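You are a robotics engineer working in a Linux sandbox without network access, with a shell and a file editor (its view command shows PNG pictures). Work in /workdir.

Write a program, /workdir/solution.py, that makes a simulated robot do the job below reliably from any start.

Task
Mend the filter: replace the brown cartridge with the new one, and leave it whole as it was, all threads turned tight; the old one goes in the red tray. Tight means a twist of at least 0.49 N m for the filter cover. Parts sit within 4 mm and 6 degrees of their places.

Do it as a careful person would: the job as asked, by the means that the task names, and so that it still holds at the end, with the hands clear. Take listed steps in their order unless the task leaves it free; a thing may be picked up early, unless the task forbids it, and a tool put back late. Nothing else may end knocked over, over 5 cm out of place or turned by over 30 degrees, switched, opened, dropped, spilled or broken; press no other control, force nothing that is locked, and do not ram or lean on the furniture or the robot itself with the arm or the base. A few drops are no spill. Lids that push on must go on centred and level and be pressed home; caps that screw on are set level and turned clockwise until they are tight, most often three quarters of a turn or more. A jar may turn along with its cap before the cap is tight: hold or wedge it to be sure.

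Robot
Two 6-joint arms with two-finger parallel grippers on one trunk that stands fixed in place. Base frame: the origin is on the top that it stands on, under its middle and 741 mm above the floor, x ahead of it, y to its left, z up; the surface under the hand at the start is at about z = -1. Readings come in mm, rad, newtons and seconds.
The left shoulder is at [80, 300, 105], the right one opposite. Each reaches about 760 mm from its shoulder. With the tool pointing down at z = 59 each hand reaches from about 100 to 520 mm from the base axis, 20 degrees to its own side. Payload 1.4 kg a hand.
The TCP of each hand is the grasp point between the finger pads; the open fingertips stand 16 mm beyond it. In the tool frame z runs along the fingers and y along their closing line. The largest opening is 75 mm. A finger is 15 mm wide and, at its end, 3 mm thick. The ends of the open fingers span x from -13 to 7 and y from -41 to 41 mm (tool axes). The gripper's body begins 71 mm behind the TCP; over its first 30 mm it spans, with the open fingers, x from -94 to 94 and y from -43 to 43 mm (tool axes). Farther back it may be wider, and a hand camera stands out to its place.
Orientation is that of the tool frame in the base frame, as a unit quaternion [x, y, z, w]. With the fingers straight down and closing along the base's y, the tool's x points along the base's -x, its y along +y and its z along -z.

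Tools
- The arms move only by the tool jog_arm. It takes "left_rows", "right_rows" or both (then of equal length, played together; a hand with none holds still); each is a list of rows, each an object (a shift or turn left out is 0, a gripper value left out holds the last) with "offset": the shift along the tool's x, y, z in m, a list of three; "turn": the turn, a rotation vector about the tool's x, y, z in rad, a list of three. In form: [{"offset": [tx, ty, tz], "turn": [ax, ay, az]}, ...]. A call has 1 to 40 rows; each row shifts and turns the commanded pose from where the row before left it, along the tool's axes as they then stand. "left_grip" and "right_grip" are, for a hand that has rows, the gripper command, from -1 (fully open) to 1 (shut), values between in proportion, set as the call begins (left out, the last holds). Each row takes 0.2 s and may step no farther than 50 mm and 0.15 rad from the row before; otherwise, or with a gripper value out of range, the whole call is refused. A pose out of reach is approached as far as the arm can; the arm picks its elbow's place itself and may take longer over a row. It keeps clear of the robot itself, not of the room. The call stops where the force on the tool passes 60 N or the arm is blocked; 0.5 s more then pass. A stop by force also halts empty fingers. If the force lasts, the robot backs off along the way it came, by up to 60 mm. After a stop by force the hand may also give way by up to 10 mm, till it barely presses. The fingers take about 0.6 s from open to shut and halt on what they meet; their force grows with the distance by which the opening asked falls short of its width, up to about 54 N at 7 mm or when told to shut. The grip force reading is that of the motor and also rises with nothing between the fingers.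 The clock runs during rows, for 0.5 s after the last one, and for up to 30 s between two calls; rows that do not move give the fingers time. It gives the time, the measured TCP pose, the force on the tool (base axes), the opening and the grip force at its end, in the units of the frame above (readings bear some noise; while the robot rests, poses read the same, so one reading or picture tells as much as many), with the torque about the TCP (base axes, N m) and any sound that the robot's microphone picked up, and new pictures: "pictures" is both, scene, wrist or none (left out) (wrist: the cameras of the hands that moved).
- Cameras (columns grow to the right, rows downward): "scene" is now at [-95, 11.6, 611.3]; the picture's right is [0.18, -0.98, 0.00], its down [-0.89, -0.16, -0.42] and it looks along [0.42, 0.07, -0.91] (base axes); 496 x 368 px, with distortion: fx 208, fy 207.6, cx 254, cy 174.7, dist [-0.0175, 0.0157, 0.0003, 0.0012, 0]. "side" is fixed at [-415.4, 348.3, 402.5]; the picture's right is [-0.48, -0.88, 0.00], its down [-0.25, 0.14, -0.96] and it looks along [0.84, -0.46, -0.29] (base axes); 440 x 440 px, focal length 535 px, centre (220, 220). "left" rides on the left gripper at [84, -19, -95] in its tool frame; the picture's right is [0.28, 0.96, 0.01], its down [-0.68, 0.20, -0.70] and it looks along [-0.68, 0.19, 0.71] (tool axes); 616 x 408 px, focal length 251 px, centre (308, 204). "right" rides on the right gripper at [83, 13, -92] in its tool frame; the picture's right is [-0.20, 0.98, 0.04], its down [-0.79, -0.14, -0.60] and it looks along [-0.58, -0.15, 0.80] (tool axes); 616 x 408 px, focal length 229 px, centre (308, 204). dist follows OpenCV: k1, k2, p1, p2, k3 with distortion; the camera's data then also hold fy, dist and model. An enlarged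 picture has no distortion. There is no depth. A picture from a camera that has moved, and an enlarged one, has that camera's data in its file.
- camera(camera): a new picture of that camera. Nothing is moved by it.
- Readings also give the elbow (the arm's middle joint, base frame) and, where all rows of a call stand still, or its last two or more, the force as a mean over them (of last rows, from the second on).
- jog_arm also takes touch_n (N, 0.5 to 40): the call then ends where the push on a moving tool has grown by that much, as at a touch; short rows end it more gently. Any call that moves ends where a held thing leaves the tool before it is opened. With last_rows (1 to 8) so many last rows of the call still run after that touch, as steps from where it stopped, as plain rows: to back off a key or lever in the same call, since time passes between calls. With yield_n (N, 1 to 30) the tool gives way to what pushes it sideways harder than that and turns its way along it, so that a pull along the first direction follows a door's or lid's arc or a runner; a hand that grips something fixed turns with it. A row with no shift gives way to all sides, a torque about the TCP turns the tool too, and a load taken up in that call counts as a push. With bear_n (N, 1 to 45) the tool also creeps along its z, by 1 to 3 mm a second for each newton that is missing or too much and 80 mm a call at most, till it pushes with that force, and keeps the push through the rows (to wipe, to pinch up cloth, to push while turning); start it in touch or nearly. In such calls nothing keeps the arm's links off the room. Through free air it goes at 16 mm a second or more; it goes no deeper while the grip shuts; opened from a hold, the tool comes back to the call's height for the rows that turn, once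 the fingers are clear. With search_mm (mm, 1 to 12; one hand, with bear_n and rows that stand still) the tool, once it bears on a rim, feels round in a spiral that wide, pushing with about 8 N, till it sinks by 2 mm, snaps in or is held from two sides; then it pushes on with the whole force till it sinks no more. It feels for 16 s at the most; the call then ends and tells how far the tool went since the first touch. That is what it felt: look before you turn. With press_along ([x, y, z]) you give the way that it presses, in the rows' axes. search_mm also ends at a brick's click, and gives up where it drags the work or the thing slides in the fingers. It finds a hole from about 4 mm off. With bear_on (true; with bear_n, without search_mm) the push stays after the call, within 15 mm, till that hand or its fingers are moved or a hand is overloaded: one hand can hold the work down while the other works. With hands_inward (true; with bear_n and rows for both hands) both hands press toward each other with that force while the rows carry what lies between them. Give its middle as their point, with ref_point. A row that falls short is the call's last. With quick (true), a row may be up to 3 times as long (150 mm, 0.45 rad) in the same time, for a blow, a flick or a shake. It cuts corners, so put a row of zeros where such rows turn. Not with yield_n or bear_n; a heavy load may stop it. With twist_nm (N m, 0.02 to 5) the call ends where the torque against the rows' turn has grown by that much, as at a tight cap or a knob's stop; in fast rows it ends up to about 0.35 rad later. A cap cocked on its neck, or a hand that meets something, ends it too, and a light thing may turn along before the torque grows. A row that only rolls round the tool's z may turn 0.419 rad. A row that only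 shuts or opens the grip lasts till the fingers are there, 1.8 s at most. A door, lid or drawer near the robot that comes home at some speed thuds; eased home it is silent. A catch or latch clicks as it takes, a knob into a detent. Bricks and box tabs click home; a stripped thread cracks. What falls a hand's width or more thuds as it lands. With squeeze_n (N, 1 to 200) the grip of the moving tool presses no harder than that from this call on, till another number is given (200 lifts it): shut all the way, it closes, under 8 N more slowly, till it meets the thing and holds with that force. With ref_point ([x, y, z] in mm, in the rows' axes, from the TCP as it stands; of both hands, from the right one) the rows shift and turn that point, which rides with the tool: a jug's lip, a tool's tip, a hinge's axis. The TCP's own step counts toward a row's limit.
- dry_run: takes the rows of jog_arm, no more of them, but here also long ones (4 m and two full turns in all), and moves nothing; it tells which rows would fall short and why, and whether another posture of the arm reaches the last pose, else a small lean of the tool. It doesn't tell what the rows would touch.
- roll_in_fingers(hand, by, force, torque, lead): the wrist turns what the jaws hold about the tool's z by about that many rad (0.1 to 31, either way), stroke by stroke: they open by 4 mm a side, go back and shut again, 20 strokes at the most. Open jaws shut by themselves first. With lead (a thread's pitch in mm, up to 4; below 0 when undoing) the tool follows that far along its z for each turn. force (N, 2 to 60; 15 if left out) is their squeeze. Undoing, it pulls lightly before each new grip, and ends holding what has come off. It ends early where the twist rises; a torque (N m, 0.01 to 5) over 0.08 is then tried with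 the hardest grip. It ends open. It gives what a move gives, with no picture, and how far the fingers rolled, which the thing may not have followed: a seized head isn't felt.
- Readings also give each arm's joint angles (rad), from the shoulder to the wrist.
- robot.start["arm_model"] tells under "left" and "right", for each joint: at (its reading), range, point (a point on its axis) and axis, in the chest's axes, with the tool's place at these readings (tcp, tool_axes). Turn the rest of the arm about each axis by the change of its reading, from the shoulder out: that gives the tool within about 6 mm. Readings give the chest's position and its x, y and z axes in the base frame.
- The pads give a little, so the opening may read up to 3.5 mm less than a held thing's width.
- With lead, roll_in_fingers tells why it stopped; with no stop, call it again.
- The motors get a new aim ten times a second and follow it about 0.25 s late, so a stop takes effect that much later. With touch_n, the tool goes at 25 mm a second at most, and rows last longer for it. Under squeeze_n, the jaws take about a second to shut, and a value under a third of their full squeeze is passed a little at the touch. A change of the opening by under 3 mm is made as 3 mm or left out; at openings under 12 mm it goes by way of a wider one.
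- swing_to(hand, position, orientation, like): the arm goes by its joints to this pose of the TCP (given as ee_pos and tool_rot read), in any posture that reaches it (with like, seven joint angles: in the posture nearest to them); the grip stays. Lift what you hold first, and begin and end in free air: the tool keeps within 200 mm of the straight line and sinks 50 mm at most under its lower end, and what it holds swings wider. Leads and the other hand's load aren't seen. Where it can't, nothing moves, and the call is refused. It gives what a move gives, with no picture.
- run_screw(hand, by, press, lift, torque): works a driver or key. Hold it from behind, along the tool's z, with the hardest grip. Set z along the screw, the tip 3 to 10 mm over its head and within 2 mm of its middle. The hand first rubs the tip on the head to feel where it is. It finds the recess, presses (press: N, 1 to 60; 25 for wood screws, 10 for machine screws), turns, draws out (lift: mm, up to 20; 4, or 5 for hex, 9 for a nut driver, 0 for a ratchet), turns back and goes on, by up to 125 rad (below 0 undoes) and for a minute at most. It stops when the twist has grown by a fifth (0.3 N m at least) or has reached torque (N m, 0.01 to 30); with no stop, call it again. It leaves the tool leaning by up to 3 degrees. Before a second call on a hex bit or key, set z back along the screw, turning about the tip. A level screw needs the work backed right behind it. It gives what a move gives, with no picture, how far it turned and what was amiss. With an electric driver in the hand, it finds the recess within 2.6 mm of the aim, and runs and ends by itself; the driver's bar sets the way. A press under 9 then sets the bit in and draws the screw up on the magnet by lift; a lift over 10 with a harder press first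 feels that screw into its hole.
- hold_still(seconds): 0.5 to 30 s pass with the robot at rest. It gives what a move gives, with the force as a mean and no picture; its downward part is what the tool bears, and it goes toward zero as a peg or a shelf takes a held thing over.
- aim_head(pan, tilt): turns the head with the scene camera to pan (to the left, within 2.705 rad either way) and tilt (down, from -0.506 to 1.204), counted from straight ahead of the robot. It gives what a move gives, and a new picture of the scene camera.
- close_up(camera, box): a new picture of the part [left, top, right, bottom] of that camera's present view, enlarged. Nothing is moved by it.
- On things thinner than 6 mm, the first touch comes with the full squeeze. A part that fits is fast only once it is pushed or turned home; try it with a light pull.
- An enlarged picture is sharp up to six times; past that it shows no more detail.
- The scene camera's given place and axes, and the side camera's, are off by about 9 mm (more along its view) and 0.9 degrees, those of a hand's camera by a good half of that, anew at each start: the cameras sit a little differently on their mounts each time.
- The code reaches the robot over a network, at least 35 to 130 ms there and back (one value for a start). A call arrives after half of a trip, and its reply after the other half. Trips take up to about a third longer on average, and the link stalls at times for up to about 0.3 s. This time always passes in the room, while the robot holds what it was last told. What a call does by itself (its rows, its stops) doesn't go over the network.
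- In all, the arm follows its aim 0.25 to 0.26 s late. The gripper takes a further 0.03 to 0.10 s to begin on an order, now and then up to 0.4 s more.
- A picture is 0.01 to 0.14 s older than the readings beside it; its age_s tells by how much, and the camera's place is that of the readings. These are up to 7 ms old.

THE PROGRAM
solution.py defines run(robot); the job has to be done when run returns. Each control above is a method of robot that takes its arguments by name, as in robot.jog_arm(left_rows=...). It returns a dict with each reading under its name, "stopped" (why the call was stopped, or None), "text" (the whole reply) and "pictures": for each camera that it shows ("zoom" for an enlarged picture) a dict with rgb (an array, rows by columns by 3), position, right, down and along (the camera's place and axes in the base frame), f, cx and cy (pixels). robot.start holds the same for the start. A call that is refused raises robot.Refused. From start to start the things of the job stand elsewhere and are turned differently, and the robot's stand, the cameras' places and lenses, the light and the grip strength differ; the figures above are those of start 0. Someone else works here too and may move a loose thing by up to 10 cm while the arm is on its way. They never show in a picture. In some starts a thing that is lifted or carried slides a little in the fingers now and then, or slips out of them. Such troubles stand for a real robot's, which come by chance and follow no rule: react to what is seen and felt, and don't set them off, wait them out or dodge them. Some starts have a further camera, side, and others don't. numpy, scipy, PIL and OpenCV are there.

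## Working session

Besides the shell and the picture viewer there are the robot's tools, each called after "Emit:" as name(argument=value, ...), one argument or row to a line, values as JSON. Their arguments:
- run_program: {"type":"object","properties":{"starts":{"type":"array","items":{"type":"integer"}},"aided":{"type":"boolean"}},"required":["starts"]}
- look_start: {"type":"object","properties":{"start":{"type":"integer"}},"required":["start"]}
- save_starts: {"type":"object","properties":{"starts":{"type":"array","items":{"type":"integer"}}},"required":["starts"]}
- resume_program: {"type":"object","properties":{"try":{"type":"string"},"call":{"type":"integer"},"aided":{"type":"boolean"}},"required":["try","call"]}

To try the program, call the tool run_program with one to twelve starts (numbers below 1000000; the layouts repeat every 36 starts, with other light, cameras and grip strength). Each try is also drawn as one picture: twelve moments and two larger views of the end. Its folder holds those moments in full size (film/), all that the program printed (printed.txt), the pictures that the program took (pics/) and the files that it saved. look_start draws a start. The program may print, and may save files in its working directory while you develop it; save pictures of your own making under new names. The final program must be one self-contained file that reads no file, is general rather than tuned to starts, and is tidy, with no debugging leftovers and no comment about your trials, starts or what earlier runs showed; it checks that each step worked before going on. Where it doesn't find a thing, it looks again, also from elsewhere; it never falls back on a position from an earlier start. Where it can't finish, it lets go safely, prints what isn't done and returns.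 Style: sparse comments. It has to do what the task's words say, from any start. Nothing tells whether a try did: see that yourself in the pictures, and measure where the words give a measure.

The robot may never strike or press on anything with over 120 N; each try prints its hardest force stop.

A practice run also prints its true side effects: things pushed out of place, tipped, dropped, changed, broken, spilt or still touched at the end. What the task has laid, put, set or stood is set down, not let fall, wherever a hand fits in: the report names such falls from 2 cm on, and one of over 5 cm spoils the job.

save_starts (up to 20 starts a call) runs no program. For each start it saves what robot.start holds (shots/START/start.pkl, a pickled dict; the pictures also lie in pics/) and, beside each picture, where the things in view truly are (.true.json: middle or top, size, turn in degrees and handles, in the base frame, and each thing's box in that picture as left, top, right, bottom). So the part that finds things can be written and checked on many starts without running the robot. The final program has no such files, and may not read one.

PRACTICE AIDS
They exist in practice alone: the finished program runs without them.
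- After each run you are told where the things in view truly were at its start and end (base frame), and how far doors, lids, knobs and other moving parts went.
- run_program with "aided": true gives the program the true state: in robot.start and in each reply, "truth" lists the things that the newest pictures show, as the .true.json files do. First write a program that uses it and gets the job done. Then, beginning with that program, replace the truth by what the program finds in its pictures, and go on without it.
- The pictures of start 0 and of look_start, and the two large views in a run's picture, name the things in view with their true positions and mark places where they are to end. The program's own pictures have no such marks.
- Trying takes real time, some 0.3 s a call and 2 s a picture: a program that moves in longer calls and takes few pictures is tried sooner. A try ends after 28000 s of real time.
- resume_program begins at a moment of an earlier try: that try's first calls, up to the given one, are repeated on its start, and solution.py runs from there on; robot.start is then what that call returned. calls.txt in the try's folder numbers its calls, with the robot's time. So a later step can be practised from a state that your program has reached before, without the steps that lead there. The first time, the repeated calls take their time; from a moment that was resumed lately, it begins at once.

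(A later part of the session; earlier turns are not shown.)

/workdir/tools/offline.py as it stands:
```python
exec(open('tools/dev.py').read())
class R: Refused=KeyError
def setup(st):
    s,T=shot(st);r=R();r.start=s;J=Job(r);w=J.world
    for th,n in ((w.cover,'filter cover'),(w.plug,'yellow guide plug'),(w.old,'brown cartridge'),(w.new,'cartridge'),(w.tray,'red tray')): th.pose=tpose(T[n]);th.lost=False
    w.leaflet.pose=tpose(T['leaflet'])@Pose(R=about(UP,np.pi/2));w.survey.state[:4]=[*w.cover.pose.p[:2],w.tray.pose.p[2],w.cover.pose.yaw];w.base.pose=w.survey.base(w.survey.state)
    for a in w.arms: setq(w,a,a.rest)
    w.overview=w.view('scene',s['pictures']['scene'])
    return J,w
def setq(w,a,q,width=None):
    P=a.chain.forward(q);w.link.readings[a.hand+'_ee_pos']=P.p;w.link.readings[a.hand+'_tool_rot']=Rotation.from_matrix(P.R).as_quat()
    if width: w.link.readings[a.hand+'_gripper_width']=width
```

```bash
cd /workdir && cat src/e_arm.py src/c_parts.py
```

```text
# ---------------------------------------------------------------- moving an arm

class Trouble(Exception):
    """A step did not work out."""


def tool_reading(readings, hand):
    return Pose(readings[hand + "_ee_pos"], Rotation.from_quat(readings[hand + "_tool_rot"]).as_matrix())


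def beads(a, b, radius, end_radius=None):
    ends = np.r_[a, radius], np.r_[b, end_radius or radius]
    return np.linspace(*ends, int(norm(ends[1] - ends[0]) / max(1.2 * radius, 18)) + 2)


def carried(pose, balls):
    centres = pose(balls[:, :3])
    return np.concatenate([centres, np.broadcast_to(balls[:, 3:], centres.shape[:-1] + (1,))], axis=-1)


def between(balls, others):
    square = dot(balls[..., :3], balls[..., :3])[..., None] - 2 * balls[..., :3] @ others[:, :3].T + dot(others[:, :3], others[:, :3])
    return (np.sqrt(np.abs(square)) - others[:, 3] - balls[..., 3:]).min(axis=(-1, -2))


class Link:
    def __init__(self, robot):
        self.robot, self.readings = robot, dict(robot.start)

    def call(self, name, **arguments):
        try:
            reply = getattr(self.robot, name)(**arguments)
        except self.robot.Refused as refusal:
            raise Trouble(f"{name} was refused: {refusal}") from refusal
        self.readings.update(reply)
        return reply


class Arm:
    """One arm, in corrected joint angles. Its commands lead by the joints' friction, backlash and sag."""

    FRICTION = np.array([0.43, 0.14, 1.15, 1.3, 1.0, 0.85]) * DEG
    FRICTION_PER_REACH = np.array([0, 0.00295, 0, 0, 0, 0]) * DEG
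    BACKLASH = np.array([0.2, 0.03, 0.03, 0.07, 0.16, 0.11]) * DEG
    STIFFNESS = np.array([75, 75, 75, 10, 10, 10]) * 1000.0
    LEVERS = np.array([350, 350, 300, 200, 170, 120])
    OPEN = 75.0

    def __init__(self, hand, link, survey):
        self.hand, self.link, self.survey, self.chain = hand, link, survey, survey.chains[hand]
        self.foot, self.lens = self.chain.points[0], survey.mounts[hand]
        self.command, self.in_step, self.shut = tool_reading(link.readings, hand), True, False
        self.drag, self.play, self.trim = np.zeros(6), np.zeros(6), np.zeros((2, 6))
        self.load = self.grip = None
        self.faults = 0
        foot, shoulder, elbow, pitch, wrist = self.chain.points[:5]
        crest = elbow + 55 * np.cross(unit(pitch - elbow), self.chain.axes[1])
        motor = wrist - 55 * self.chain.axes[4] * np.sign(self.chain.axes[4] @ self.chain.tool.R[:, 0])
        self.limbs = [beads(foot - 25 * UP, shoulder, 46), beads(shoulder, elbow, 40, 46), beads(crest, pitch, 42, 38), beads(wrist, motor, 38)]
        self.rest = self.chain.inverse(Pose(self.foot * [1, 1, 0] + [240, 0, 300], aim(0.0, 55 * DEG)))

    def reading(self, name):
        return self.link.readings[f"{self.hand}_{name}"]

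    @property
    def width(self):
        return self.reading("gripper_width")

    @property
    def gripping(self):
        return self.shut and self.width > 6

    @property
    def joints(self):
        return self.chain.inverse(tool_reading(self.link.readings, self.hand)) + self.survey.offsets(self.hand) - self.play

    @property
    def pose(self):
        return self.chain.forward(self.joints)

    def heading(self, point):
        return bearing(point - self.foot)

    def reach(self, q):
        return norm((self.chain.links(q)[3](self.chain.points[4]) - self.foot)[..., :2])

    def slack(self, q):
        """How far these postures are from the joint limits and from singular ones (rad)."""
        limits = np.minimum(self.chain.margin(q) - 0.02, self.chain.margin(q - self.survey.offsets(self.hand)) - 0.04)
        return np.min([limits, (self.reach(q) - 60) / 300, np.sin(q[..., 4]) - 0.3, (q[..., 2] - 0.55) / 2], axis=0)

    def reaches(self, poses):
        return self.slack(self.chain.inverse(poses)).min() > min(self.slack(self.joints), 0) - 0.03

    def hand_balls(self, width):
        camera = self.lens([0, 0, -13])
        balls = [beads((-44, 0, -95), (-44, 0, -135), 32), beads((-15, 0, -130), camera, 9), [np.r_[camera, 22]],
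                 beads((-14, -26, -78), (-14, 26, -78), 20), beads((-72, -22, -88), (-72, 22, -88), 26)]
        for side in (-1, 1):
            y = side * (width / 2 + 2)
            balls += [beads((3, y, 13), (-5, y + 16 * side, -54), 3, 16), beads((-3, y, 13), (-40, y + 6 * side, -40), 3, 10),
                      beads((-50, y + 12 * side, -54), (-80, y + 14 * side, -60), 15)]
        return np.vstack(balls)

    def balls(self, q, width=None):
        """Balls that cover the base, the three links and the hand."""
        links = self.chain.links(q)
        hand = carried(links[5] @ self.chain.tool, self.hand_balls(width or self.width))
        return [carried(link, limb) for link, limb in zip(links, self.limbs)] + [hand]

    def directions(self):
        return (1 + np.outer([1, -1], self.drag)) / 2

    def give(self, q):
        """How far each joint gives under a newton that lifts the tool."""
        return (self.chain.forward(q + 1e-3 * np.eye(6)).p[:, 2] - self.chain.forward(q).p[2]) / 1e-3 / self.STIFFNESS

    def learn(self, miss):
        if self.load:
            give = self.give(self.joints)
            extra = np.clip(dot(miss, give) / dot(give, give), -self.load.weight, 5 - self.load.weight)
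            self.load.weight, miss = self.load.weight + 0.5 * extra, miss - extra * give
        self.trim = np.clip(self.trim + 0.5 * self.directions() * np.clip(miss, -DEG, DEG), -1.2 * DEG, 1.2 * DEG)

    def lead(self, q, push):
        """How far the command has to lie beyond a posture, for the hand to get there and push down with that force."""
        sag = ((self.load.weight if self.load else 0) - push) * self.give(q)
        friction = self.FRICTION + self.FRICTION_PER_REACH * self.reach(q) + self.BACKLASH
        return sag + self.drag * friction + np.sum(self.directions() * self.trim, axis=0)

    def resync(self):
        """Sets the robot's commanded pose to the measured one; stops and twist limits shift it."""
        here = tool_reading(self.link.readings, self.hand)
        with contextlib.suppress(Trouble):
            self.link.call("swing_to", hand=self.hand, position=list(self.reading("ee_pos")),
                           orientation=list(self.reading("tool_rot")), like=list(self.reading("joint angles")))
            self.in_step = False
        if not self.in_step:
            self.command, self.in_step, self.drag = here, True, np.zeros(6)

    def jog(self, aims, still=1, **options):
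        """Moves the command through these joint angles. Returns why it stopped early, if it did."""
        if not self.in_step:
            self.resync()
        rows = []
        for q in aims:
            goal = self.chain.forward(np.clip(q - self.survey.offsets(self.hand), self.chain.low + 0.01, self.chain.high - 0.01))
            step = self.command.inverse() @ goal
            turn = rotvec(step.R)
            n = int(max(norm(step.p) / 48, norm(turn) / 0.145)) + 1
            rows += [{"offset": (step.p @ rot(turn * k / n) / n / 1000).tolist(), "turn": (turn / n).tolist()} for k in range(n)]
            self.command = goal
        rows += [{}] * still
        for k in range(0, len(rows), 40):
            self.in_step = False
            reply = self.link.call("jog_arm", **{self.hand + "_rows": rows[k:k + 40]}, **options)
            if reply["stopped"] or "out of reach" in reply["text"]:
                return reply["stopped"] or "out of reach"
            self.in_step = True
        return None

    def follow(self, waypoints, pace, free=True, push=0.0, **options):
        """Goes through joint waypoints at up to pace mm a row. In free air it has to arrive, and learns from its miss."""
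        if not self.in_step:
            self.resync()
        corners = np.vstack([self.joints, waypoints])
        along = np.r_[0, np.cumsum(norm(np.diff(corners, axis=0) * self.LEVERS) + 1e-6)]
        eased = (1 - np.cos(np.linspace(0, np.pi, int(1.3 * along[-1] / pace) + 2))) / 2
        path = np.column_stack([np.interp(eased * along[-1], along, column) for column in corners.T])
        aims = []
        for q, step in zip(path[1:], np.diff(path, axis=0)):
            self.drag = np.clip(self.drag + step / (0.12 * DEG), -1, 1)
            aims.append(q + self.lead(q, push))
        self.survey.drift(self.hand, along[-1] / 300)
        stopped = self.jog(aims, **options)
        for step in np.diff(path + np.outer(eased, self.joints - path[-1]), axis=0):
            self.play = np.clip(self.play + step, -self.BACKLASH, self.BACKLASH)
        if self.load and (not self.gripping or "held thing left" in (stopped or "")):
            raise Trouble(f"the {self.load.name} slipped out of the {self.hand} hand")
        if free:
            if stopped or norm(self.pose.p - self.chain.forward(path[-1]).p) > 22:
                raise Trouble(f"the {self.hand} arm fell short: {stopped or 'held up'}")
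            self.learn(np.clip(path[-1] - self.joints, -2 * DEG, 2 * DEG))

    def move(self, goal, pace=12, **options):
        start = self.pose
        step = np.outer(np.linspace(0, 1, 7)[1:], start.step_to(goal))
        line = start.turned(step[:, 3:], start.p).shifted(step[:, :3])
        if not self.reaches(line):
            raise Trouble(f"the {self.hand} arm cannot reach that far")
        self.follow(self.chain.inverse(line), pace, **options)

    def settle(self, goal, tolerance=1.5):
        for _ in range(4):
            miss = self.pose.step_to(goal, self.grip.p if self.load else np.zeros(3))
            if norm(miss[:3]) < tolerance and norm(miss[3:]) < 0.5 * DEG * tolerance:
                break
            self.move(goal)

    def relax(self):
        self.jog([self.joints + self.play], still=0)
        self.resync()

    def fingers(self, width, squeeze=200):
        self.shut = width == 0
        self.jog([], still=3, squeeze_n=squeeze, **{self.hand + "_grip": 1 - 2 * min(width / self.OPEN, 1)})


# ---------------------------------------------------------------- the things

CARTRIDGE_SEAT = 20.0
PLUG_SEAT = 115.0
COVER_SHUT, COVER_LOOSE = 30.5, 40.5
TRAY_FLOOR = 4.0
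PITCH = 4.0


def box(x, y, low, high):
    return grid([-x, x], [-y, y], [low, high])


def rings(*profile):
    circle = about(UP, np.arange(12) * 30 * DEG)[..., 0]
    return np.vstack([1.03 * r * circle + z * UP for r, z in profile])


def rounded_square(half, radius, z):
    quarter, arc = (grid(range(4), np.linspace(0, 1, 4)) * np.pi / 2).T
    return (np.sqrt(2) * (half - radius) * about(UP, quarter + np.pi / 4) + radius * about(UP, quarter + arc))[..., 0] + z * UP


def raised(solids, height):
    return [solid.raised(height) for solid in solids]


def tipped(height, tilt, stop, step):
    return list(spins(stop, step) @ Pose(height * UP, about([0, 1, 0], tilt * DEG)))


def holds(tip_height, leans):
    """Tool poses in a part's frame with the lowest corners of the fingers at that height, close to its axis."""
    lean = np.array(leans) * DEG
    corner = aim(0.0, lean) @ [6, 0, 16]
    return list(Pose(tip_height * UP - corner * [0.8, 0, 1], aim(0.0, lean)))


def all_round(end, width):
    return [(end @ spin, width) for spin in spins(360, 15)]


def finger_solids(width):
    levels = [(-5.5, 6.1, 2.8, 16), (-27.5, 7, 7.15, -11.7), (-45, 8, 16.3, -36)]
    solids = []
    for side in (-1, 1):
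        cuts = [[(x, side * (width / 2 + y), z) for x, y in ((a, 0), (b, 0), (b, t), (a, t / 2))] for a, b, t, z in levels]
        solids += [Hull(cuts[0] + cuts[1], "dark"), Hull(cuts[1] + cuts[2], "dark")]
    return solids


PALM = [Hull(grid([-60, 9], [-70, 70], [-75, -34]), "none")]
PLATE = [Hull(box(79, 61, 1, 5), "dark", 1)]
SOCKET = [Lathe([(0, 6), (56, 6), (56, 24), (52.3, 30), (42.6, 30), (42.6, 41.8), (41.2, 44.4), (34.4, 44.4), (34.4, 20), (0, 20)], "blue")]
COLLAR = [Lathe([(44.6, 0), (49.4, 0), (49.4, 18.5), (43, 30), (36.1, 30), (44.6, 20)], "blue")]
CAP = [Lathe([(0, 135), (41, 135), (41, 137), (38, 140), (0, 140)], "blue"), Lathe([(0, 133), (39, 133), (39, 135), (0, 135)], "none")]
HANDLE = [Hull(box(26.75, 5, 142, 158.8), "blue", 3)]


class Thing:
    """Something on the table. Its frame lies in the middle of its foot."""

    fallen, play = (), [3, 4, 0.08, 0.02]

    def __init__(self, name, solids, corners, upright=(Pose(),)):
        self.name, self.solids, self.corners, self.upright = name, solids, corners, list(upright)
        self.planes = np.unique(ConvexHull(corners).equations.round(4), axis=0)
        self.middle = corners[:, 2].max() / 2 * UP
        self.radius, self.extent = norm(corners[:, :2]).max(), norm(corners - self.middle).max()
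        self.pose = self.origin = None
        self.lost = True

    @property
    def centre(self):
        return self.pose(self.middle)

    @property
    def spot(self):
        """Where it stands, leans or lies."""
        return self.pose.p if self.pose.tilt < 45 * DEG else self.centre

    @property
    def bottom(self):
        return self.pose(self.corners)[:, 2].min()

    @property
    def top(self):
        return self.pose(self.corners)[:, 2].max()

    def gap(self, points):
        normals = self.pose.R @ self.planes[:, :3].T
        return ((points - self.pose.p) @ normals + self.planes[:, 3]).max(axis=-1)

    def slid(self, view, pose):
        return pose


class Cartridge(Thing):
    seat, fallen, play = CARTRIDGE_SEAT, tipped(27.5, 90, 180, 12), [3, 1.5, 0.08, 0.02]
    holds, best_lean, squeeze, weight = holds(88, range(25, 76, 10)) + holds(106, [85, 92]), 45 * DEG, 45, 0.7
    flip = Pose(125 * UP, np.diag([1, -1, -1]))
    sides = all_round(Pose(), 55.0) + all_round(flip, 55.0)

    def __init__(self, name, paint, bore=()):
        tube = Lathe([(14, 0), (27.5, 0), (27.5, 125), (14, 125)], paint, bore)
        super().__init__(name, [tube], rings(*((27.5, z) for z in np.linspace(0, 125, 4))))

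    def slid(self, view, pose):
        """A cartridge slides along its axis: its top is where the colour changes most."""
        slides, smooth = np.arange(-13.5, 39, 1.5), cv2.morphologyEx(view.rgb, cv2.MORPH_CLOSE, np.ones((9, 9)))
        poses, facing = pose @ Pose().raised(-slides), bearing(pose.inverse()(view.pose.p)) + np.linspace(-0.5, 0.5, 15)
        near, far = (view.project(poses(r * about(UP, facing)[..., 0] + 125 * UP)) for r in (27.5, -27.5))
        up = unit(near[0] - near[-1])
        rim = np.where(dot(near - far, up).mean(axis=1)[:, None, None] > 0, near, far)
        step = np.median(norm(np.log(View.sample(smooth, rim + 3 * up) / View.sample(smooth, rim - 3 * up))), axis=1)
        return poses[np.argmax((step + 0.4) * (1 + 0.4 * np.exp(-(slides / 5) ** 2)))]


class Plug(Thing):
    seat, fallen = CARTRIDGE_SEAT + PLUG_SEAT, tipped(3.8, 25, 360, 60) + tipped(27.4, 146, 360, 45) + tipped(27, 180, 1, 1)
    holds, best_lean, squeeze, weight = holds(16.5, [25, 35, 45]), 35 * DEG, 45, 0.1
    flip, knob, spigot = Pose(24 * UP, np.diag([1, -1, -1])), 18.0, 24.5
    sides = all_round(Pose(), knob) + all_round(flip, spigot)

    def __init__(self):
        profile = [(0, 0), (9, 0), (13, 10), (30, 10), (30, 13), (9, 13), (9, 27), (0, 27)]
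        super().__init__("guide plug", [Lathe(profile, "yellow")], rings((9, 0), (30, 11.5), (9, 27)))


class Cover(Thing):
    seat, fallen = COVER_LOOSE, tipped(50, 94, 360, 10)
    holds, best_lean, squeeze, weight = holds(144, [20, 30, 40, 45, 50, 55, 60, 65, 78, 90]), 52 * DEG, 200, 2.0
    sides = list(zip(spins(360, 90), [16.0, 59.5] * 2))

    def __init__(self):
        super().__init__("cover", COLLAR + CAP + HANDLE, rings((49, 0), (49, 20), (44, 60), (42, 100), (41, 138), (30, 162)))


class Base(Thing):
    def __init__(self):
        super().__init__("filter", PLATE + SOCKET, np.vstack([box(80, 62, 0, 6), box(80, 6, 0, 22), rings((55, 28), (42, 44))]))


class Tray(Thing):
    def __init__(self):
        shell = Hull(np.vstack([rounded_square(73, 16, 3), rounded_square(79, 19, 35)]), "red", 1.5)
        super().__init__("red tray", [shell], box(80, 80, 0, 35), spins(90, 10))


class Leaflet(Thing):
    def __init__(self):
        face = np.vstack([grid([-92, -89], [-211, 211], [0]), grid([52, 55], [-211, 211], [267])])
        stand = np.vstack([face, box(96, 211, 0, 3), grid([75], [-211, 211], [267])])
        super().__init__("leaflet", [Hull(face, "white")], stand, Pose(R=about(UP, np.arange(-45, 46, 5) * DEG)))


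class Mast(Thing):
    def __init__(self):
        super().__init__("mast", [], np.vstack([rings((56, 0), (55, 100)), rings((37, 560)) - [160, 0, 0]]))
        self.pose = Pose()
```

```bash
cd /workdir && cat src/f_world.py; cat tools/hooks.py tmp/inj3.py
```

```text
# ---------------------------------------------------------------- where things are, and ways between them

class World:
    def __init__(self, robot):
        self.link, self.survey = Link(robot), Survey(robot.start)
        self.arms = [Arm(hand, self.link, self.survey) for hand in ("left", "right")]
        self.base, self.cover, self.plug, self.tray, self.leaflet = Base(), Cover(), Plug(), Tray(), Leaflet()
        self.old, self.new = Cartridge("old cartridge", "brown"), Cartridge("new cartridge", "white", bore=(0, 3))
        self.things = [self.base, self.cover, self.plug, self.old, self.new, self.tray, self.leaflet, Mast()]
        self.greys = {name: View(name, robot.start["pictures"][name]).grey for name in ("left", "right", "scene")}
        self.overview, self.threaded = None, True
        self.variety, self.dice = 0.0, np.random.default_rng(0)

    @property
    def table(self):
        return self.survey.state[2]

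    def other(self, arm):
        return self.arms[1 - self.arms.index(arm)]

    def holder(self, part):
        return next((arm for arm in self.arms if arm.load is part), None)

    def standing(self):
        return [thing for thing in self.things if thing.pose is not None and not self.holder(thing)]

    def stack(self, point):
        """The things that stand under or round a point."""
        return [thing for thing in self.standing() if norm((thing.spot - point)[:2]) < np.clip(thing.radius, 36, 60)]

    def solids_but(self, *things):
        return [(thing.solids, thing.pose) for thing in self.things if not thing.lost and thing not in (*things, self.tray)]

    # -------- pictures

    def view(self, name, picture):
        view = View(name, picture, self.greys[name])
        view.play = next((arm.play for arm in self.arms if arm.hand == name), view.play)
        view.pose = self.survey.camera(view, self.survey.state)
        for arm in self.arms:
            if arm.load:
                arm.load.pose = arm.pose @ arm.grip
            if arm.hand == name:
                view.fingers = [(finger_solids(arm.width) + PALM, view.pose.inverse() @ arm.pose)]
            else:
                view.mask(np.vstack(arm.balls(arm.joints)))
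        return view

    def photo(self, name):
        view = self.view(name, self.link.call("camera", camera=name)["pictures"][name])
        if name == "scene":
            self.overview = view
        return view

    def turn_head(self, pan):
        self.overview = self.view("scene", self.link.call("aim_head", pan=pan, tilt=0.95)["pictures"]["scene"])

    def close_up(self, centre, radius):
        wide = self.overview
        wide.pose = self.survey.camera(wide, self.survey.state)
        half = wide.size / 2 * np.clip(2 * radius * wide.scale(centre) / wide.size[1], 1 / 6, 1)
        uv = np.clip(wide.project(centre), half, wide.size - half)
        return self.view("scene", self.link.call("close_up", camera="scene", box=np.r_[uv - half, uv + half].tolist())["pictures"]["zoom"])

    def match(self, thing, view, guess, doubt, pivot=None):
        rest = doubt, thing.middle if pivot is None else pivot, self.solids_but(thing)
        fit, least = Fit(view, thing.solids, guess, *rest), 0.6
        if thing is self.cover and not self.holder(thing) and fit.quality > 0.3 and (thing.lost or fit.quality < 0.75):
            spun = Fit(view, thing.solids, best_spin(view, thing.solids, fit.pose), *rest)
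            fit = spun if thing.lost or spun.quality > fit.quality + 0.05 else fit
            least = 0.6 if thing.lost else 0.42 if self.threaded else 0.5
        return fit if fit.quality > least and fit.length > min((1.2 if self.holder(thing) else 1.5) * thing.extent, 300) else None

    # -------- calibration

    def learn(self, view, place, fit, pivot, play=np.zeros(6)):
        seen = self.survey.update(view, place, fit, pivot, play)
        base = self.survey.base(self.survey.state)
        shift = base.p - self.base.pose.p
        for thing in self.standing():
            if thing.solids:
                thing.pose = thing.pose.shifted(shift)
        self.base.pose = base
        return seen

    def register(self, view):
        """Corrects the view and its arm by the filter's base, and by the cover while that is on its thread."""
        survey, base, cover = self.survey, self.base, self.cover
        fit = self.match(base, view, base.pose, survey.doubt(view, survey.base, base.middle))
        if fit:
            self.learn(view, survey.base, fit, base.middle)
        if self.threaded:
            seat = base.pose.inverse() @ cover.pose

            def place(state):
                return survey.base(state) @ seat

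            fit = self.match(cover, view, cover.pose, survey.doubt(view, place, cover.middle) + [0, 1, 0, 0.1])
            if fit:
                seen = self.learn(view, place, fit, cover.middle, [0.3, 0.3, 2, 0.002, 0.002, 0.2])
                cover.pose = Pose([*base.pose.p[:2], seen.p[2]], about(UP, seen.yaw))
        return fit is not None

    def register_whole(self, view, least=0.62):
        parts, pivot = (self.base, self.cover, self.plug, self.old), 90 * UP
        solids = self.base.solids + raised(COLLAR + CAP, self.cover.pose.p[2] - self.table) + raised(self.old.solids, CARTRIDGE_SEAT)
        doubt, others = self.survey.doubt(view, self.survey.base, pivot), self.solids_but(*parts)
        for tilt in ([0, 0, 0], [1, 0, 0], [-1, 0, 0], [0, 1, 0], [0, -1, 0]):
            guess = self.base.pose.turned(1.5 * doubt[2] * np.array(tilt), self.base.pose(pivot))
            fit = Fit(view, solids, guess, doubt, pivot, others)
            if fit.quality > least and fit.length > 400:
                self.learn(view, self.survey.base, fit, pivot, [1.5, 1.5, 1.5, 0.01, 0.01, 0.02])
                return True
        return False

    def register_fingers(self, arm, view):
        view.fingers = []
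        fit = Fit(view, finger_solids(arm.width), arm.pose, [5, 5, 0.008, 0.006], np.zeros(3), [(PALM, arm.pose)])
        if fit.quality > 0.7:
            self.survey.update(view, lambda state: self.survey.tool(view, state), fit, np.zeros(3))
        view.fingers = [(finger_solids(arm.width) + PALM, view.pose.inverse() @ arm.pose)]

    def find_filter(self):
        shape = SOCKET + raised(COLLAR + CAP, COVER_SHUT) + raised(self.old.solids, CARTRIDGE_SEAT)
        for guess in itertools.islice(candidates(self.photo("scene"), shape, [Pose()]), 3):
            view = self.close_up(guess(90 * UP), 130)
            fit = Fit(view, shape, guess, [10, 10, 0.015, 0], 90 * UP)
            if fit.quality > 0.45:
                plates = (Fit(view, PLATE, spun, [2, 3, 0.01, 0.1], np.zeros(3), [(shape, fit.pose)]) for spun in fit.pose @ spins(180, 7.5))
                self.survey.state[Survey.BASE] = [*fit.pose.p[:2], 0, max(plates, key=lambda plate: plate.quality).pose.yaw]
                self.base.pose = self.survey.base(self.survey.state)
                self.old.pose = self.base.pose.raised(CARTRIDGE_SEAT)
                self.plug.pose = self.old.pose.raised(PLUG_SEAT)
                handle = best_spin(view, CAP + HANDLE, fit.pose.raised(COVER_SHUT))
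                self.cover.pose = Pose(self.base.pose(COVER_SHUT * UP), about(UP, handle.yaw))
                self.base.lost = self.old.lost = self.plug.lost = self.cover.lost = False
                if self.register_whole(view) or self.register_whole(view, 0.45):
                    self.register(view)
                return True
        return False

    # -------- loose things

    def plausible(self, thing, guess, view):
        """Nothing stands inside the filter, and what is printed on the leaflet does not count."""
        point, board = guess(thing.middle[None]), self.leaflet.pose
        if np.all(thing.planes @ np.r_[guess.inverse()(self.base.centre), 1] < 0):
            return False
        return self.leaflet.lost or not self.leaflet.solids[0].hits(board.inverse()(point), unit(view.pose.p - point) @ board.R, 0, 2000)[0]

    def hidden(self, thing):
        view = self.overview
        whole, rest = (Outline(view, thing.solids, thing.pose, others, 4.0) for others in ((), self.solids_but(thing)))
        return len(rest.points) == 0 or view.shows(rest.points).sum() < 0.6 * len(whole.points)

    def find(self, thing, camera="scene", hints=()):
        """Looks for a thing where it was, where it may well be, and then all over the table."""
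        view = self.photo(camera)
        if thing.pose is not None and (self.confirm(thing, thing.pose, view) or not thing.lost and self.hidden(thing)):
            return True
        thing.lost = True
        shifts = grid(*[[-4, 0, 4]] * 3)
        hints = sorted(hints, key=lambda hint: -Outline(view, thing.solids, hint, gap=4.0).scores(shifts, 3).max())
        if any(self.confirm(thing, hint, view) for hint in hints[:3]):
            return True
        for rests in (thing.upright, thing.fallen):
            guesses = candidates(view, thing.solids, [rest.raised(self.table) for rest in rests])
            guesses = (guess for guess in guesses if self.plausible(thing, guess, view))
            if any(self.confirm(thing, guess, view) for guess in itertools.islice(guesses, 4)):
                return True
        return False

    def confirm(self, thing, guess, view):
        if view.name == "scene":
            view = self.close_up(guess(thing.middle), thing.extent + 30)
        height = self.survey.doubt(view, lambda state: guess.raised(state[2] - self.table), thing.middle)[1]
        doubt = [5, max(height - 3, 1), 1.5 / thing.extent, 0.08] if guess.tilt < 0.08 else [5, height, 0.12, 0.15]
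        fit = self.match(thing, view, guess, doubt)
        if fit:
            thing.pose, thing.lost = fit.pose, False
        return fit is not None

    def viewpoint(self, arm, target, height, swing=0.0, room=20):
        """A posture from which the hand's camera sees a column of that height, if there is one."""
        turn, lean, back, z = grid(np.arange(-60, 61, 15) * DEG, np.arange(15, 56, 10) * DEG, range(70, 220, 35), range(150, 290, 30)).T
        azimuth = arm.heading(target) + turn
        tools = Pose(target - back[:, None] * about(UP, azimuth)[..., 0], aim(azimuth, lean)).raised(z)
        seen = (tools @ arm.lens).inverse()(target + rings((70, 0), (50, height))[::2])
        cut = np.maximum(np.abs(seen[..., :2]) / np.maximum(seen[..., 2:], 1) - [1.0, 0.66], 0).sum(axis=(1, 2))
        q = arm.chain.inverse(tools)
        cost = self.strain(arm, q, room=room) + 100 * cut + 25 * np.abs(turn - swing) + norm(seen).mean(axis=1) / 10
        return q[cost.argmin()] if np.isfinite(cost.min()) else None

    def free_spots(self, arm, part):
        """Bare places on the table for a part, best first."""
        view = self.overview
        spots = grid(range(110, 460, 20), range(-400, 401, 20), [self.table])
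        patch = spots[:, None] + rings((part.radius + 15, 0), (part.radius / 2, 0))
        light, tint = (View.sample(view.maps[name], view.project(patch)) for name in ("light", "tint"))
        doubt = 3 * (~view.shows(patch)).mean(axis=1) + 3 * tint.mean(axis=1) + 2 * np.maximum(np.ptp(light, axis=1) - 0.3, 0)
        column = spots[:, None] + np.outer([0, 1, 2], part.middle)
        room = np.min([thing.gap(column).min(axis=1) for thing in self.standing() if thing is not part], axis=0) - part.radius
        lanes = [thing.pose.p - 130 * unit((thing.pose.p - start) * [1, 1, 0]) for thing in (self.base, self.new, self.tray)
                 for start in (view.pose.p, *(one.foot for one in self.arms)) if norm((thing.pose.p - start)[:2]) < 520]
        lane = norm((spots[:, None] - lanes)[..., :2]).min(axis=1) - part.radius
        feet = np.array([norm((spots - one.foot)[:, :2]) for one in (arm, self.other(arm))])
        stretched = np.clip((norm((self.base.pose.p - arm.foot)[:2]) - 460) / 80, 0, 1)
        cost = (doubt + np.maximum(70 - room, 0) / 40 + np.maximum(70 - lane, 0) * part.middle[2] / 5000
                + [1, stretched] @ ((feet - 290) / 130) ** 2 + norm(spots - self.base.pose.p) / 600)
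        usable = (room > 20) & (feet.min(axis=0) > 120 + part.radius)
        return spots[usable][np.argsort(cost[usable])]

    # -------- planning

    def gaps(self, arm, q, width=None, ignore=(), loaded=False):
        """For each posture, the distances to the table, the robot and each thing."""
        base, upper, fore, wrist, hand = arm.balls(q, width)
        if loaded:
            hand = np.concatenate([hand, carried(arm.chain.forward(q) @ arm.grip, np.pad(arm.load.corners, ((0, 0), (0, 1))))], axis=-2)
        balls, other = np.concatenate([upper, fore, wrist, hand], axis=-2), self.other(arm)
        own = np.concatenate([base, upper], axis=-2)[..., None, :]
        gaps = [(balls[..., 2] - balls[..., 3]).min(axis=-1) - self.table,
                between(balls, np.vstack(other.balls(other.joints))) - 15,
                (norm(hand[..., None, :, :3] - own[..., :3]) - hand[..., None, :, 3] - own[..., 3]).min(axis=(-1, -2))]
        gaps += [(thing.gap(balls[..., :3]) - balls[..., 3]).min(axis=-1) for thing in self.standing() if thing not in ignore]
        return np.stack(gaps, axis=-1)

    @staticmethod
    def crowding(gaps):
        return np.sum((np.maximum(45 - gaps, 0) / 12) ** 3, axis=-1)

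    def strain(self, arm, q, width=None, ignore=(), room=4):
        """How awkward these postures are: infinite where the arm cannot go, and shuffled a little after a mishap."""
        slack = arm.slack(q)
        cost, able = np.full(slack.shape, np.inf), slack > 0
        if able.any():
            gaps = self.gaps(arm, q[able], width, ignore)
            cramp = (np.maximum(0.2 - slack[able], 0) / 0.07) ** 3 + 3 * q[able][:, 5] ** 2
            cost[able] = np.where(gaps.min(axis=-1) > room, self.crowding(gaps) + cramp, np.inf)
        return cost + self.variety * self.dice.random(cost.shape)

    def route(self, arm, goal):
        """Joint waypoints to a posture: the cheapest way through postures above and beside the direct one."""
        chain, start, loaded = arm.chain, arm.joints, arm.load is not None
        share, out, up = grid(np.linspace(0, 1, 5), [-130, -60, 0, 70], [0, 40, 90, 150, 210]).T
        direct = chain.forward(start + np.outer(share, goal - start))
        nodes = chain.inverse(direct.shifted(out[:, None] * about(UP, arm.heading(direct.p))[..., 0]).raised(up))
        nodes = np.clip(nodes, chain.low + 0.12, chain.high - 0.12)
        nodes = np.vstack([start, goal, nodes[arm.slack(nodes) > 0]])
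        gaps = self.gaps(arm, nodes, loaded=loaded)
        least = np.minimum(gaps[:2].min(axis=0), 10) - 3
        nodes = nodes[np.all(gaps > least, axis=1)]
        cost = norm((nodes[:, None] - nodes) * arm.LEVERS) + 30
        checked = np.eye(len(nodes), dtype=bool)
        while True:
            total, before = dijkstra(np.where(checked, cost, cost * (1 + checked.sum() / 300)), indices=1, return_predecessors=True)
            if not np.isfinite(total[0]):
                raise Trouble(f"the {arm.hand} arm finds no free way")
            way = [0]
            while way[-1] != 1:
                way.append(before[way[-1]])
            fresh = [(a, b) for a, b in itertools.pairwise(way) if not checked[a, b]]
            if not fresh:
                return nodes[way[1:]]
            for a, b in fresh:
                q = np.linspace(nodes[a], nodes[b], int(cost[a, b] / 18) + 2)
                gaps = self.gaps(arm, q, loaded=loaded)
                passable = np.all(gaps > least) and arm.slack(q).min() > min(arm.slack(start), 0) - 0.01
                cost[a, b] = cost[b, a] = cost[a, b] * (1 + self.crowding(gaps).mean()) if passable else np.inf
                checked[a, b] = checked[b, a] = True

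    def travel(self, arm, goal):
        if norm((goal - arm.joints) * arm.LEVERS) > 10:
            arm.follow(self.route(arm, goal), 28 if arm.load else 42)




# ---- development hooks
import pickle, time, traceback, base64, zlib
np.set_printoptions(precision=1, suppress=True, linewidth=220)
NAMES = {'cover': 'filter cover', 'guide plug': 'yellow guide plug', 'old cartridge': 'brown cartridge', 'new cartridge': 'cartridge', 'red tray': 'red tray', 'leaflet': 'leaflet'}
class Dev: T = {}; n = 0; npic = 0; depth = 0; t = 0; job = None; log = None; cases = []; snaps = {}; moves = []; resume = None; resumes = []; exp = None; rel = {}
def v(x, k=1): return '[' + ' '.join(f'{a:.{k}f}' for a in np.ravel(x)) + ']'
def log(*a): print(f'{Dev.n:4d} {Dev.t:4.0f} ' + ' ' * Dev.depth, *a, file=Dev.log, flush=True)
def true(name):
    t = Dev.T.get(NAMES.get(name))
    return f"T{v(t['centre'], 0)} y{t['yaw']:.0f} t{t['tilt']}" if t else ''
def flat(o):
    d = {}
    for k, x in vars(o).items():
        if isinstance(x, Pose) and k in ('pose', 'grip', 'origin'): d[k] = ('Pose', x.p.copy(), x.R.copy())
        elif isinstance(x, Thing) and k == 'load': d[k] = ('Thing', x.name)
        elif k in ('corners', 'planes', 'middle', 'radius', 'extent', 'rest', 'scale', 'foot'): pass
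        elif isinstance(x, (np.ndarray, float, int, bool, np.bool_)) or k == 'greys': d[k] = ('', pickle.loads(pickle.dumps(x)))
    return d
def members(job):
    w = job.world
    return {'job': job, 'world': w, 'survey': w.survey, **{a.hand: a for a in w.arms}, **{t.name: t for t in w.things}}
def restore(job, snap):
    M = members(job)
    for name, d in snap.items():
        for k, (kind, *x) in d.items():
            x = Pose(*x) if kind == 'Pose' else M[x[0]] if kind else x[0]
            if name in M and (not isinstance(x, np.ndarray) or np.shape(getattr(M[name], k, x)) == x.shape): setattr(M[name], k, x)
class Proxy:
    def __init__(s, robot):
        s.robot = robot; s.start = robot.start; s.Refused = robot.Refused; s.rec = []; s.note(robot.start)
    def note(s, r):
        Dev.t = r.get('time_s', Dev.t)
        held = {NAMES[a.load.name]: a for a in Dev.job.world.arms if a.load} if Dev.job else {}
        for t in r.get('truth', []):
            o = Dev.T.get(t['name'])
            if o and 'centre' in t and norm(np.subtract(t['centre'], o['centre'])) > 4 and t['name'] not in held:
                log('!! MOVED', t['name'], v(o['centre'], 0), '->', v(t['centre'], 0), 'tilt', t['tilt'])
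            Dev.T[t['name']] = t
    def __getattr__(s, name):
        def f(**kw):
            if Dev.job: Dev.snaps[Dev.n] = {k: flat(o) for k, o in members(Dev.job).items()}
            try: r = getattr(s.robot, name)(**kw)
            except s.Refused as e:
                log('REFUSED', name, e); raise
            Dev.n += 1; s.note(r)
            for p in r.get('pictures', {}).values(): p['index'] = Dev.npic; Dev.npic += 1
            s.rec.append((name, {k: len(x) if k.endswith('_rows') else x for k, x in kw.items()}, {**r, 'pictures': {c: {k: x for k, x in p.items() if k != 'rgb'} for c, p in r.get('pictures', {}).items()}}))
            extra = [l for l in r['text'].split('\n') if l and not l.startswith(('left_', 'right_', 'chest', 'head pan', 'time_s', 'left joints', 'right joints', 'stops so far')) and 'times; it has' not in l]
            if extra and name not in ('camera', 'close_up', 'dry_run'): log('TEXT', extra)
            return r
        return f
def hook(cls, name, before=None, after=None):
    f = getattr(cls, name, None)
    if f is None: return
    static = isinstance(cls.__dict__.get(name), staticmethod)
    def g(*a, **k):
        if before: log(name, before(*a, **k)); Dev.depth += 1
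        t = time.process_time()
        try: r = f(*a, **k)
        finally: Dev.depth -= bool(before)
        if after:
            x = after(r, *a, **k)
            if x is not None: log(name + '>', x, f'({time.process_time() - t:.0f}s cpu)' if time.process_time() - t > 3 and not before else '')
        return r
    setattr(cls, name, staticmethod(g) if static else g)
def nm(*a, **k): return ' '.join(x.name if isinstance(x, Thing) else x.hand if isinstance(x, Arm) else '' for x in a).strip()
def a_follow(r, arm, way, *a, **k):
    goal = arm.chain.forward(np.atleast_2d(way)[-1]); d = goal.step_to(arm.pose)
    Dev.moves.append(dict(n=Dev.n, hand=arm.hand, cmd=arm.chain.inverse(arm.command), meas=arm.chain.inverse(tool_reading(arm.link.readings, arm.hand)), drag=arm.drag.copy(), miss=arm.joints - np.atleast_2d(way)[-1],
                          free=(a[1] if len(a) > 1 else k.get('free', True)), load=arm.load.name if arm.load else None, truth=Dev.T.get(NAMES[arm.load.name]) if arm.load else None, force=arm.reading('ft_force'), torque=arm.reading('torque')))
    s = f"{arm.hand[0]}{v(arm.pose.p, 0)} az{bearing(arm.pose.axis) / DEG:.0f} ln{180 - arm.pose.tilt / DEG:.0f} e{v(d[:3])}{norm(d[3:]) / DEG:.1f} F{v(arm.reading('ft_force'), 0)} Tz{arm.reading('torque')[2]} w{arm.width:.0f}"
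    if arm.load: s += f" B{v((arm.pose @ arm.grip)(arm.load.middle), 0)} {true(arm.load.name)}"
    return s
def a_match(r, w, thing, view, guess, doubt, *a, **k):
    f = Dev.fit
    Dev.cases[-1].update(thing=thing.name, ok=r is not None, truth=Dev.T.get(NAMES.get(thing.name)), held=w.holder(thing) is not None)
    if f.length == 0: return None
    d = guess.step_to(f.pose, thing.middle)
    return f"{thing.name} {view.name if isinstance(view, View) else '+'.join(x.name for x in view)} {'ok' if r else 'NO'} q{f.quality:.2f} L{f.length:.0f} d{v(d[:3])}{v(d[3:] / DEG)} at{v(f.pose(thing.middle))} y{f.pose.yaw / DEG:.0f} t{f.pose.tilt / DEG:.1f} {true(thing.name)}"
def solid(s): return ('Lathe', s.profile, s.paint, s.bore) if isinstance(s, Lathe) else ('Hull', s.corners, s.paint, s.radius)
def group(g): return [([solid(s) for s in solids], (at.p, at.R)) for solids, at in g]
def a_fit(r, f, view, solids, guess, doubt, pivot, others=()):
    Dev.fit = f
    Dev.cases.append(dict(n=Dev.n, views=[dict(name=x.name, picture=x.meta, grey=x.grey, pose=(x.pose.p, x.pose.R), fingers=group(x.fingers), masks=x.masks) for x in [view]], solids=group([(solids, guess)]), doubt=doubt, pivot=pivot,
                          others=group(others), pose=(f.pose.p, f.pose.R), quality=f.quality, length=f.length, thing=None))
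def a_view(r, x, name, picture, *a): x.meta = {k: y for k, y in picture.items() if k != 'rgb'}; x.masks = []
def a_stock(r, job):
    sv = job.world.survey
    return f"base{v(sv.state[:3])} L{v(sv.offsets('left') / DEG)} R{v(sv.offsets('right') / DEG)} {true('cover')}"
hook(View, '__init__', after=a_view); hook(View, 'mask', after=lambda r, x, balls: x.masks.append(balls.astype(np.float32)))
hook(Fit, '__init__', after=a_fit); hook(Arm, 'follow', after=a_follow); hook(World, 'match', after=a_match)
hook(World, 'register_whole', after=lambda r, w, x, *a: f'{x.name} {r} q{Dev.fit.quality:.2f} L{Dev.fit.length}')
hook(World, 'route', after=lambda r, w, arm, goal: (lambda g: f"{len(r)} legs, least gap {g:.0f}" if g < 15 else None)(min(w.gaps(arm, np.linspace(a, b, 20), loaded=arm.load is not None).min() for a, b in itertools.pairwise([arm.joints, *r]))))
hook(Arm, 'fingers', after=lambda r, arm, w, *a, **k: f"{arm.hand[0]} {w:.0f} -> {arm.width} force {arm.reading('grip_force')} at{v(arm.pose.p)}")
hook(Job, 'turn', after=lambda r, j, arm, angle, *a, **k: f"{angle / DEG:.0f} -> {r / DEG:.1f} {true('cover')}")
hook(Job, 'take_stock', before=nm, after=a_stock)
for _n in 'calibrate grasp take put line_up carry unscrew screw_down withdraw review rock_out give_up turn_over'.split(): hook(Job, _n, before=nm)
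for _n in 'comes_up descend touch_down engage snug'.split(): hook(Job, _n, before=nm, after=lambda r, *a, **k: r)
hook(World, 'find', after=lambda r, w, t, *a, **k: None if r else f'{t.name} NOT FOUND {a[:1]} {true(t.name)}')
Trouble.__init__ = lambda s, *a: log('TROUBLE', *a)
def a_job(r, job, robot):
    Dev.job = job
    if Dev.resume:
        restore(job, Dev.resume[1]); job.world.link.readings.update(robot.robot.start)
        for arm in job.world.arms: arm.in_step = False
        job.world.photo('scene')
hook(Job, '__init__', after=a_job)
_run = run
def run(robot):
    Dev.log = Dev.log or open('log.txt', 'w'); p = Proxy(robot)
    if Dev.resumes: Dev.resume = min(Dev.resumes, key=lambda r: norm(np.r_[robot.start['left_ee_pos'], robot.start['right_ee_pos'], robot.start['time_s']] - r[3]))
    if Dev.resume:
        p.start = Dev.resume[0]; Dev.n = Dev.resume[2]
        for pic in p.start['pictures'].values(): pic['rgb'] = np.full(pic['shape'], 128, np.uint8)
    try:
        if Dev.exp: Dev.exp(Job(p))
        else: _run(p)
    except Exception:
        log(traceback.format_exc()); print('CRASH', traceback.format_exc().splitlines()[-1])
    finally:
        log('END', *[f'| {n} {true(n)}' for n in NAMES])
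        start = {**p.start, 'pictures': {c: {**{k: x for k, x in q.items() if k != 'rgb'}, 'shape': np.shape(q['rgb'])} for c, q in p.start['pictures'].items()}}
        pickle.dump(dict(start=start, calls=p.rec, cases=Dev.cases, snaps=Dev.snaps, moves=Dev.moves), open('rec.pkl', 'wb'))

_put = Job.put
def put(job, arm, place):
    w = job.world; k = int(abs(w.link.robot.start['left_ee_pos'][0] * 10 + w.link.robot.start['right_ee_pos'][2] * 10))
    target = [w.new, w.old, w.cover, w.cover][k % 4]
    if arm.load is target and not getattr(Dev, 'done', 0) and (k % 4 != 3 or place.host):
        Dev.done = 1; part = arm.load; rng = np.random.default_rng(k)
        goal = job.best_goal(arm, part, arm.grip, place, job.goal_points(arm, part, place))[1]
        way = np.vstack([arm.joints, w.route(arm, arm.chain.inverse(goal.raised(place.entry + 12) @ arm.grip.inverse()))])
        along = np.r_[0, np.cumsum(norm(np.diff(way, axis=0) * arm.LEVERS) + 1e-6)]; share = rng.uniform(0.1, 0.9)
        arm.follow(np.column_stack([np.interp(np.linspace(0, share, 12)[1:] * along[-1], along, c) for c in way.T]), 28)
        log('INJECT', part.name, f'{share:.2f}'); print('INJECT', part.name, f'{share:.2f}')
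        arm.fingers(arm.width + 14); arm.fingers(0)
        raise Trouble('INJECTED drop')
    return _put(job, arm, place)
Job.put = put
```

```bash
cd /workdir && cat tmp/t2.py; python3 tmp/t2.py 2>&1 | cut -c1-200 | tail -50; for r in 024_113 030_154 035_189; do echo == $r; ls -d runs/${r}*; done
```

```text
import pickle,glob,numpy as np
for d in sorted(glob.glob('runs/0[123]*_start*')):
    if int(d[5:8]) not in (17,23,24,30,35): continue
    r=pickle.load(open(d+'/rec.pkl','rb'));C=r['calls']
    k=[i for i,c in enumerate(C) if c[1].get('twist_nm')==0.6]
    if len(k)<6: continue
    h=lambda c:'left' if 'left_rows' in c[1] else 'right'
    i=max(k,key=lambda i:C[i][2][h(C[i])+'_torque'][2]);H=h(C[i])
    after=[c[2][H+'_torque'][2] for c in C[i+1:i+26] if c[0]=='jog_arm']
    print(d[5:].replace('_start',':'),H[0],C[i][1][H+'_rows'],(C[i][2]['stopped'] or '-')[15:17],C[i][2][H+'_torque'][2],'w%.0f'%C[i][2][H+'_gripper_width'],'max',max(after),'false',sum(bool(C[j][2]['stopped']) for j in k if j<i),end=' | ')
017:0 r 27  0.21 w16 max 0.07 false 0 | 017:37 l 29  0.24 w16 max 0.1 false 5 | 017:39 l 27 16 0.74 w17 max 1.27 false 0 | 017:42 l 27  0.19 w16 max 1.18 false 0 | 017:45 l 28 19 1.54 w28 max 1.7 fals
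== 024_113
== 030_154
== 035_189ls: cannot access 'runs/024_113*': No such file or directory
ls: cannot access 'runs/030_154*': No such file or directory
ls: cannot access 'runs/035_189*': No such file or directory
```

```bash
cd /workdir && ls runs | tail -30 | tr '\n' ' '; cat tools/lg.sh tools/tr.sh; cat tmp/q1.py tmp/q2.py
```

```text
030_start150 030_start151 030_start152 030_start153 030_start154 031_start121 031_start155 031_start156 031_start157 031_start159 031_start160 031_start161 031_start162 031_start163 031_start180 032_start160 033_start157 034_start121 035_start181 035_start182 035_start183 035_start184 035_start185 035_start186 035_start187 035_start188 035_start189 035_start190 035_start191 035_start192 #!/bin/bash
# lg.sh run from to [width] : log lines by call number
awk -v a=$2 -v b=$3 '$1+0>=a && $1+0<=b' runs/$1/log.txt | sed -E 's/ +/ /g; s/\[ /[/g; s/ \]/]/g' | cut -c1-${4:-230}
#!/bin/bash
grep -B${2:-5} -A${4:-0} -m${3:-1} TROUBLE runs/$1/log.txt | sed -E 's/ +/ /g; s/\[ /[/g; s/ \]/]/g' | cut -c1-200
exec(open('tools/offline.py').read())
exec(open('tools/hooks.py').read().split('class Proxy')[0])
def state(run,n=None):
    r=load(run);s=r['start']
    for pic in s['pictures'].values(): pic['rgb']=np.full(pic['shape'],128,np.uint8)
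    rr=R();rr.start=s;J=Job(rr);w=J.world;n=n or max(r['snaps']);restore(J,r['snaps'][n]);w.variety=0
    for c in r['calls'][:n-min(r['snaps'])]: w.link.readings.update(c[2])
    for a in w.arms: a.faults=0
    files=sorted((f for f in glob.glob(f'runs/{run}/pics/*.png') if '/000_' not in f),key=lambda f:int(f.split('/')[-1].split('_')[0]))
    p=[c[2]['pictures']['scene'] for c in r['calls'][:n] if 'scene' in c[2]['pictures']][-1]
    w.overview=w.view('scene',{**p,'rgb':cv2.imread(files[p['index']])[:,:,::-1]})
    return J,w
if __name__=='__main__' and 'show' in sys.argv:
    ims=[]
    for run in sys.argv[2:]:
        J,w=state(run);ims.append(draw(w.overview,[(t.solids,t.pose) for t in w.things if t.solids],1.3,gain=1.1)[40:440,60:600])
    save(ims,3)
exec(open('tmp/q1.py').read())
for run,name in (('184','plug'),('186','old'),('187','cover'),('188','cover'),('190','cover'),('191','cover')):
    J,w=state('035_start'+run);part=getattr(w,name);P=part.pose
    print(run,name,part.centre,'tilt %.0f bearing %.0f xz %.2f bottom %.0f'%(P.tilt/DEG,bearing(P.axis)/DEG,P.R[2,0],part.bottom-w.table))
    sides=Pose([s.p for s,_ in part.sides],[s.R for s,_ in part.sides])
    ig=w.stack(part.spot);names=['table','arm','self']+[t.name for t in w.standing() if t not in ig]
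    sets={'regular':(sides,part.holds)}
    if name!='plug':
        r=40 if name=='cover' else 27.5
        sets['rough']=(spins(360,15),[end@Pose(np.array([-(0.38*r+16),0,0]),aim(0.,90*DEG)).turned([0,l*DEG,0],np.array([-0.38*r,0,0])).raised(z) for end in (Pose(part.middle),Pose(part.middle,np.diag([1,-1,-1]))) for l in (-30,0,30) for z in (-25,0,25)])
    for k,(sd,H) in sets.items():
      for arm in w.arms:
        best=(-99,);n=0
        for h in H:
            T=P@sd@h;q=arm.chain.inverse(T);qb=arm.chain.inverse(backed(T));ok=(arm.slack(q)>0)&(arm.slack(qb)>0)
            if ok.any():
                g=np.minimum(w.gaps(arm,q[ok],50 if name=='plug' else 75,ig),w.gaps(arm,qb[ok],75,ig));i=g.min(1).argmax();n+=(g.min(1)>4).sum();best=max(best,(round(g[i].min()),names[g[i].argmin()],round(180-h.tilt/DEG)))
        print('   ',k,arm.hand,n,best)
```

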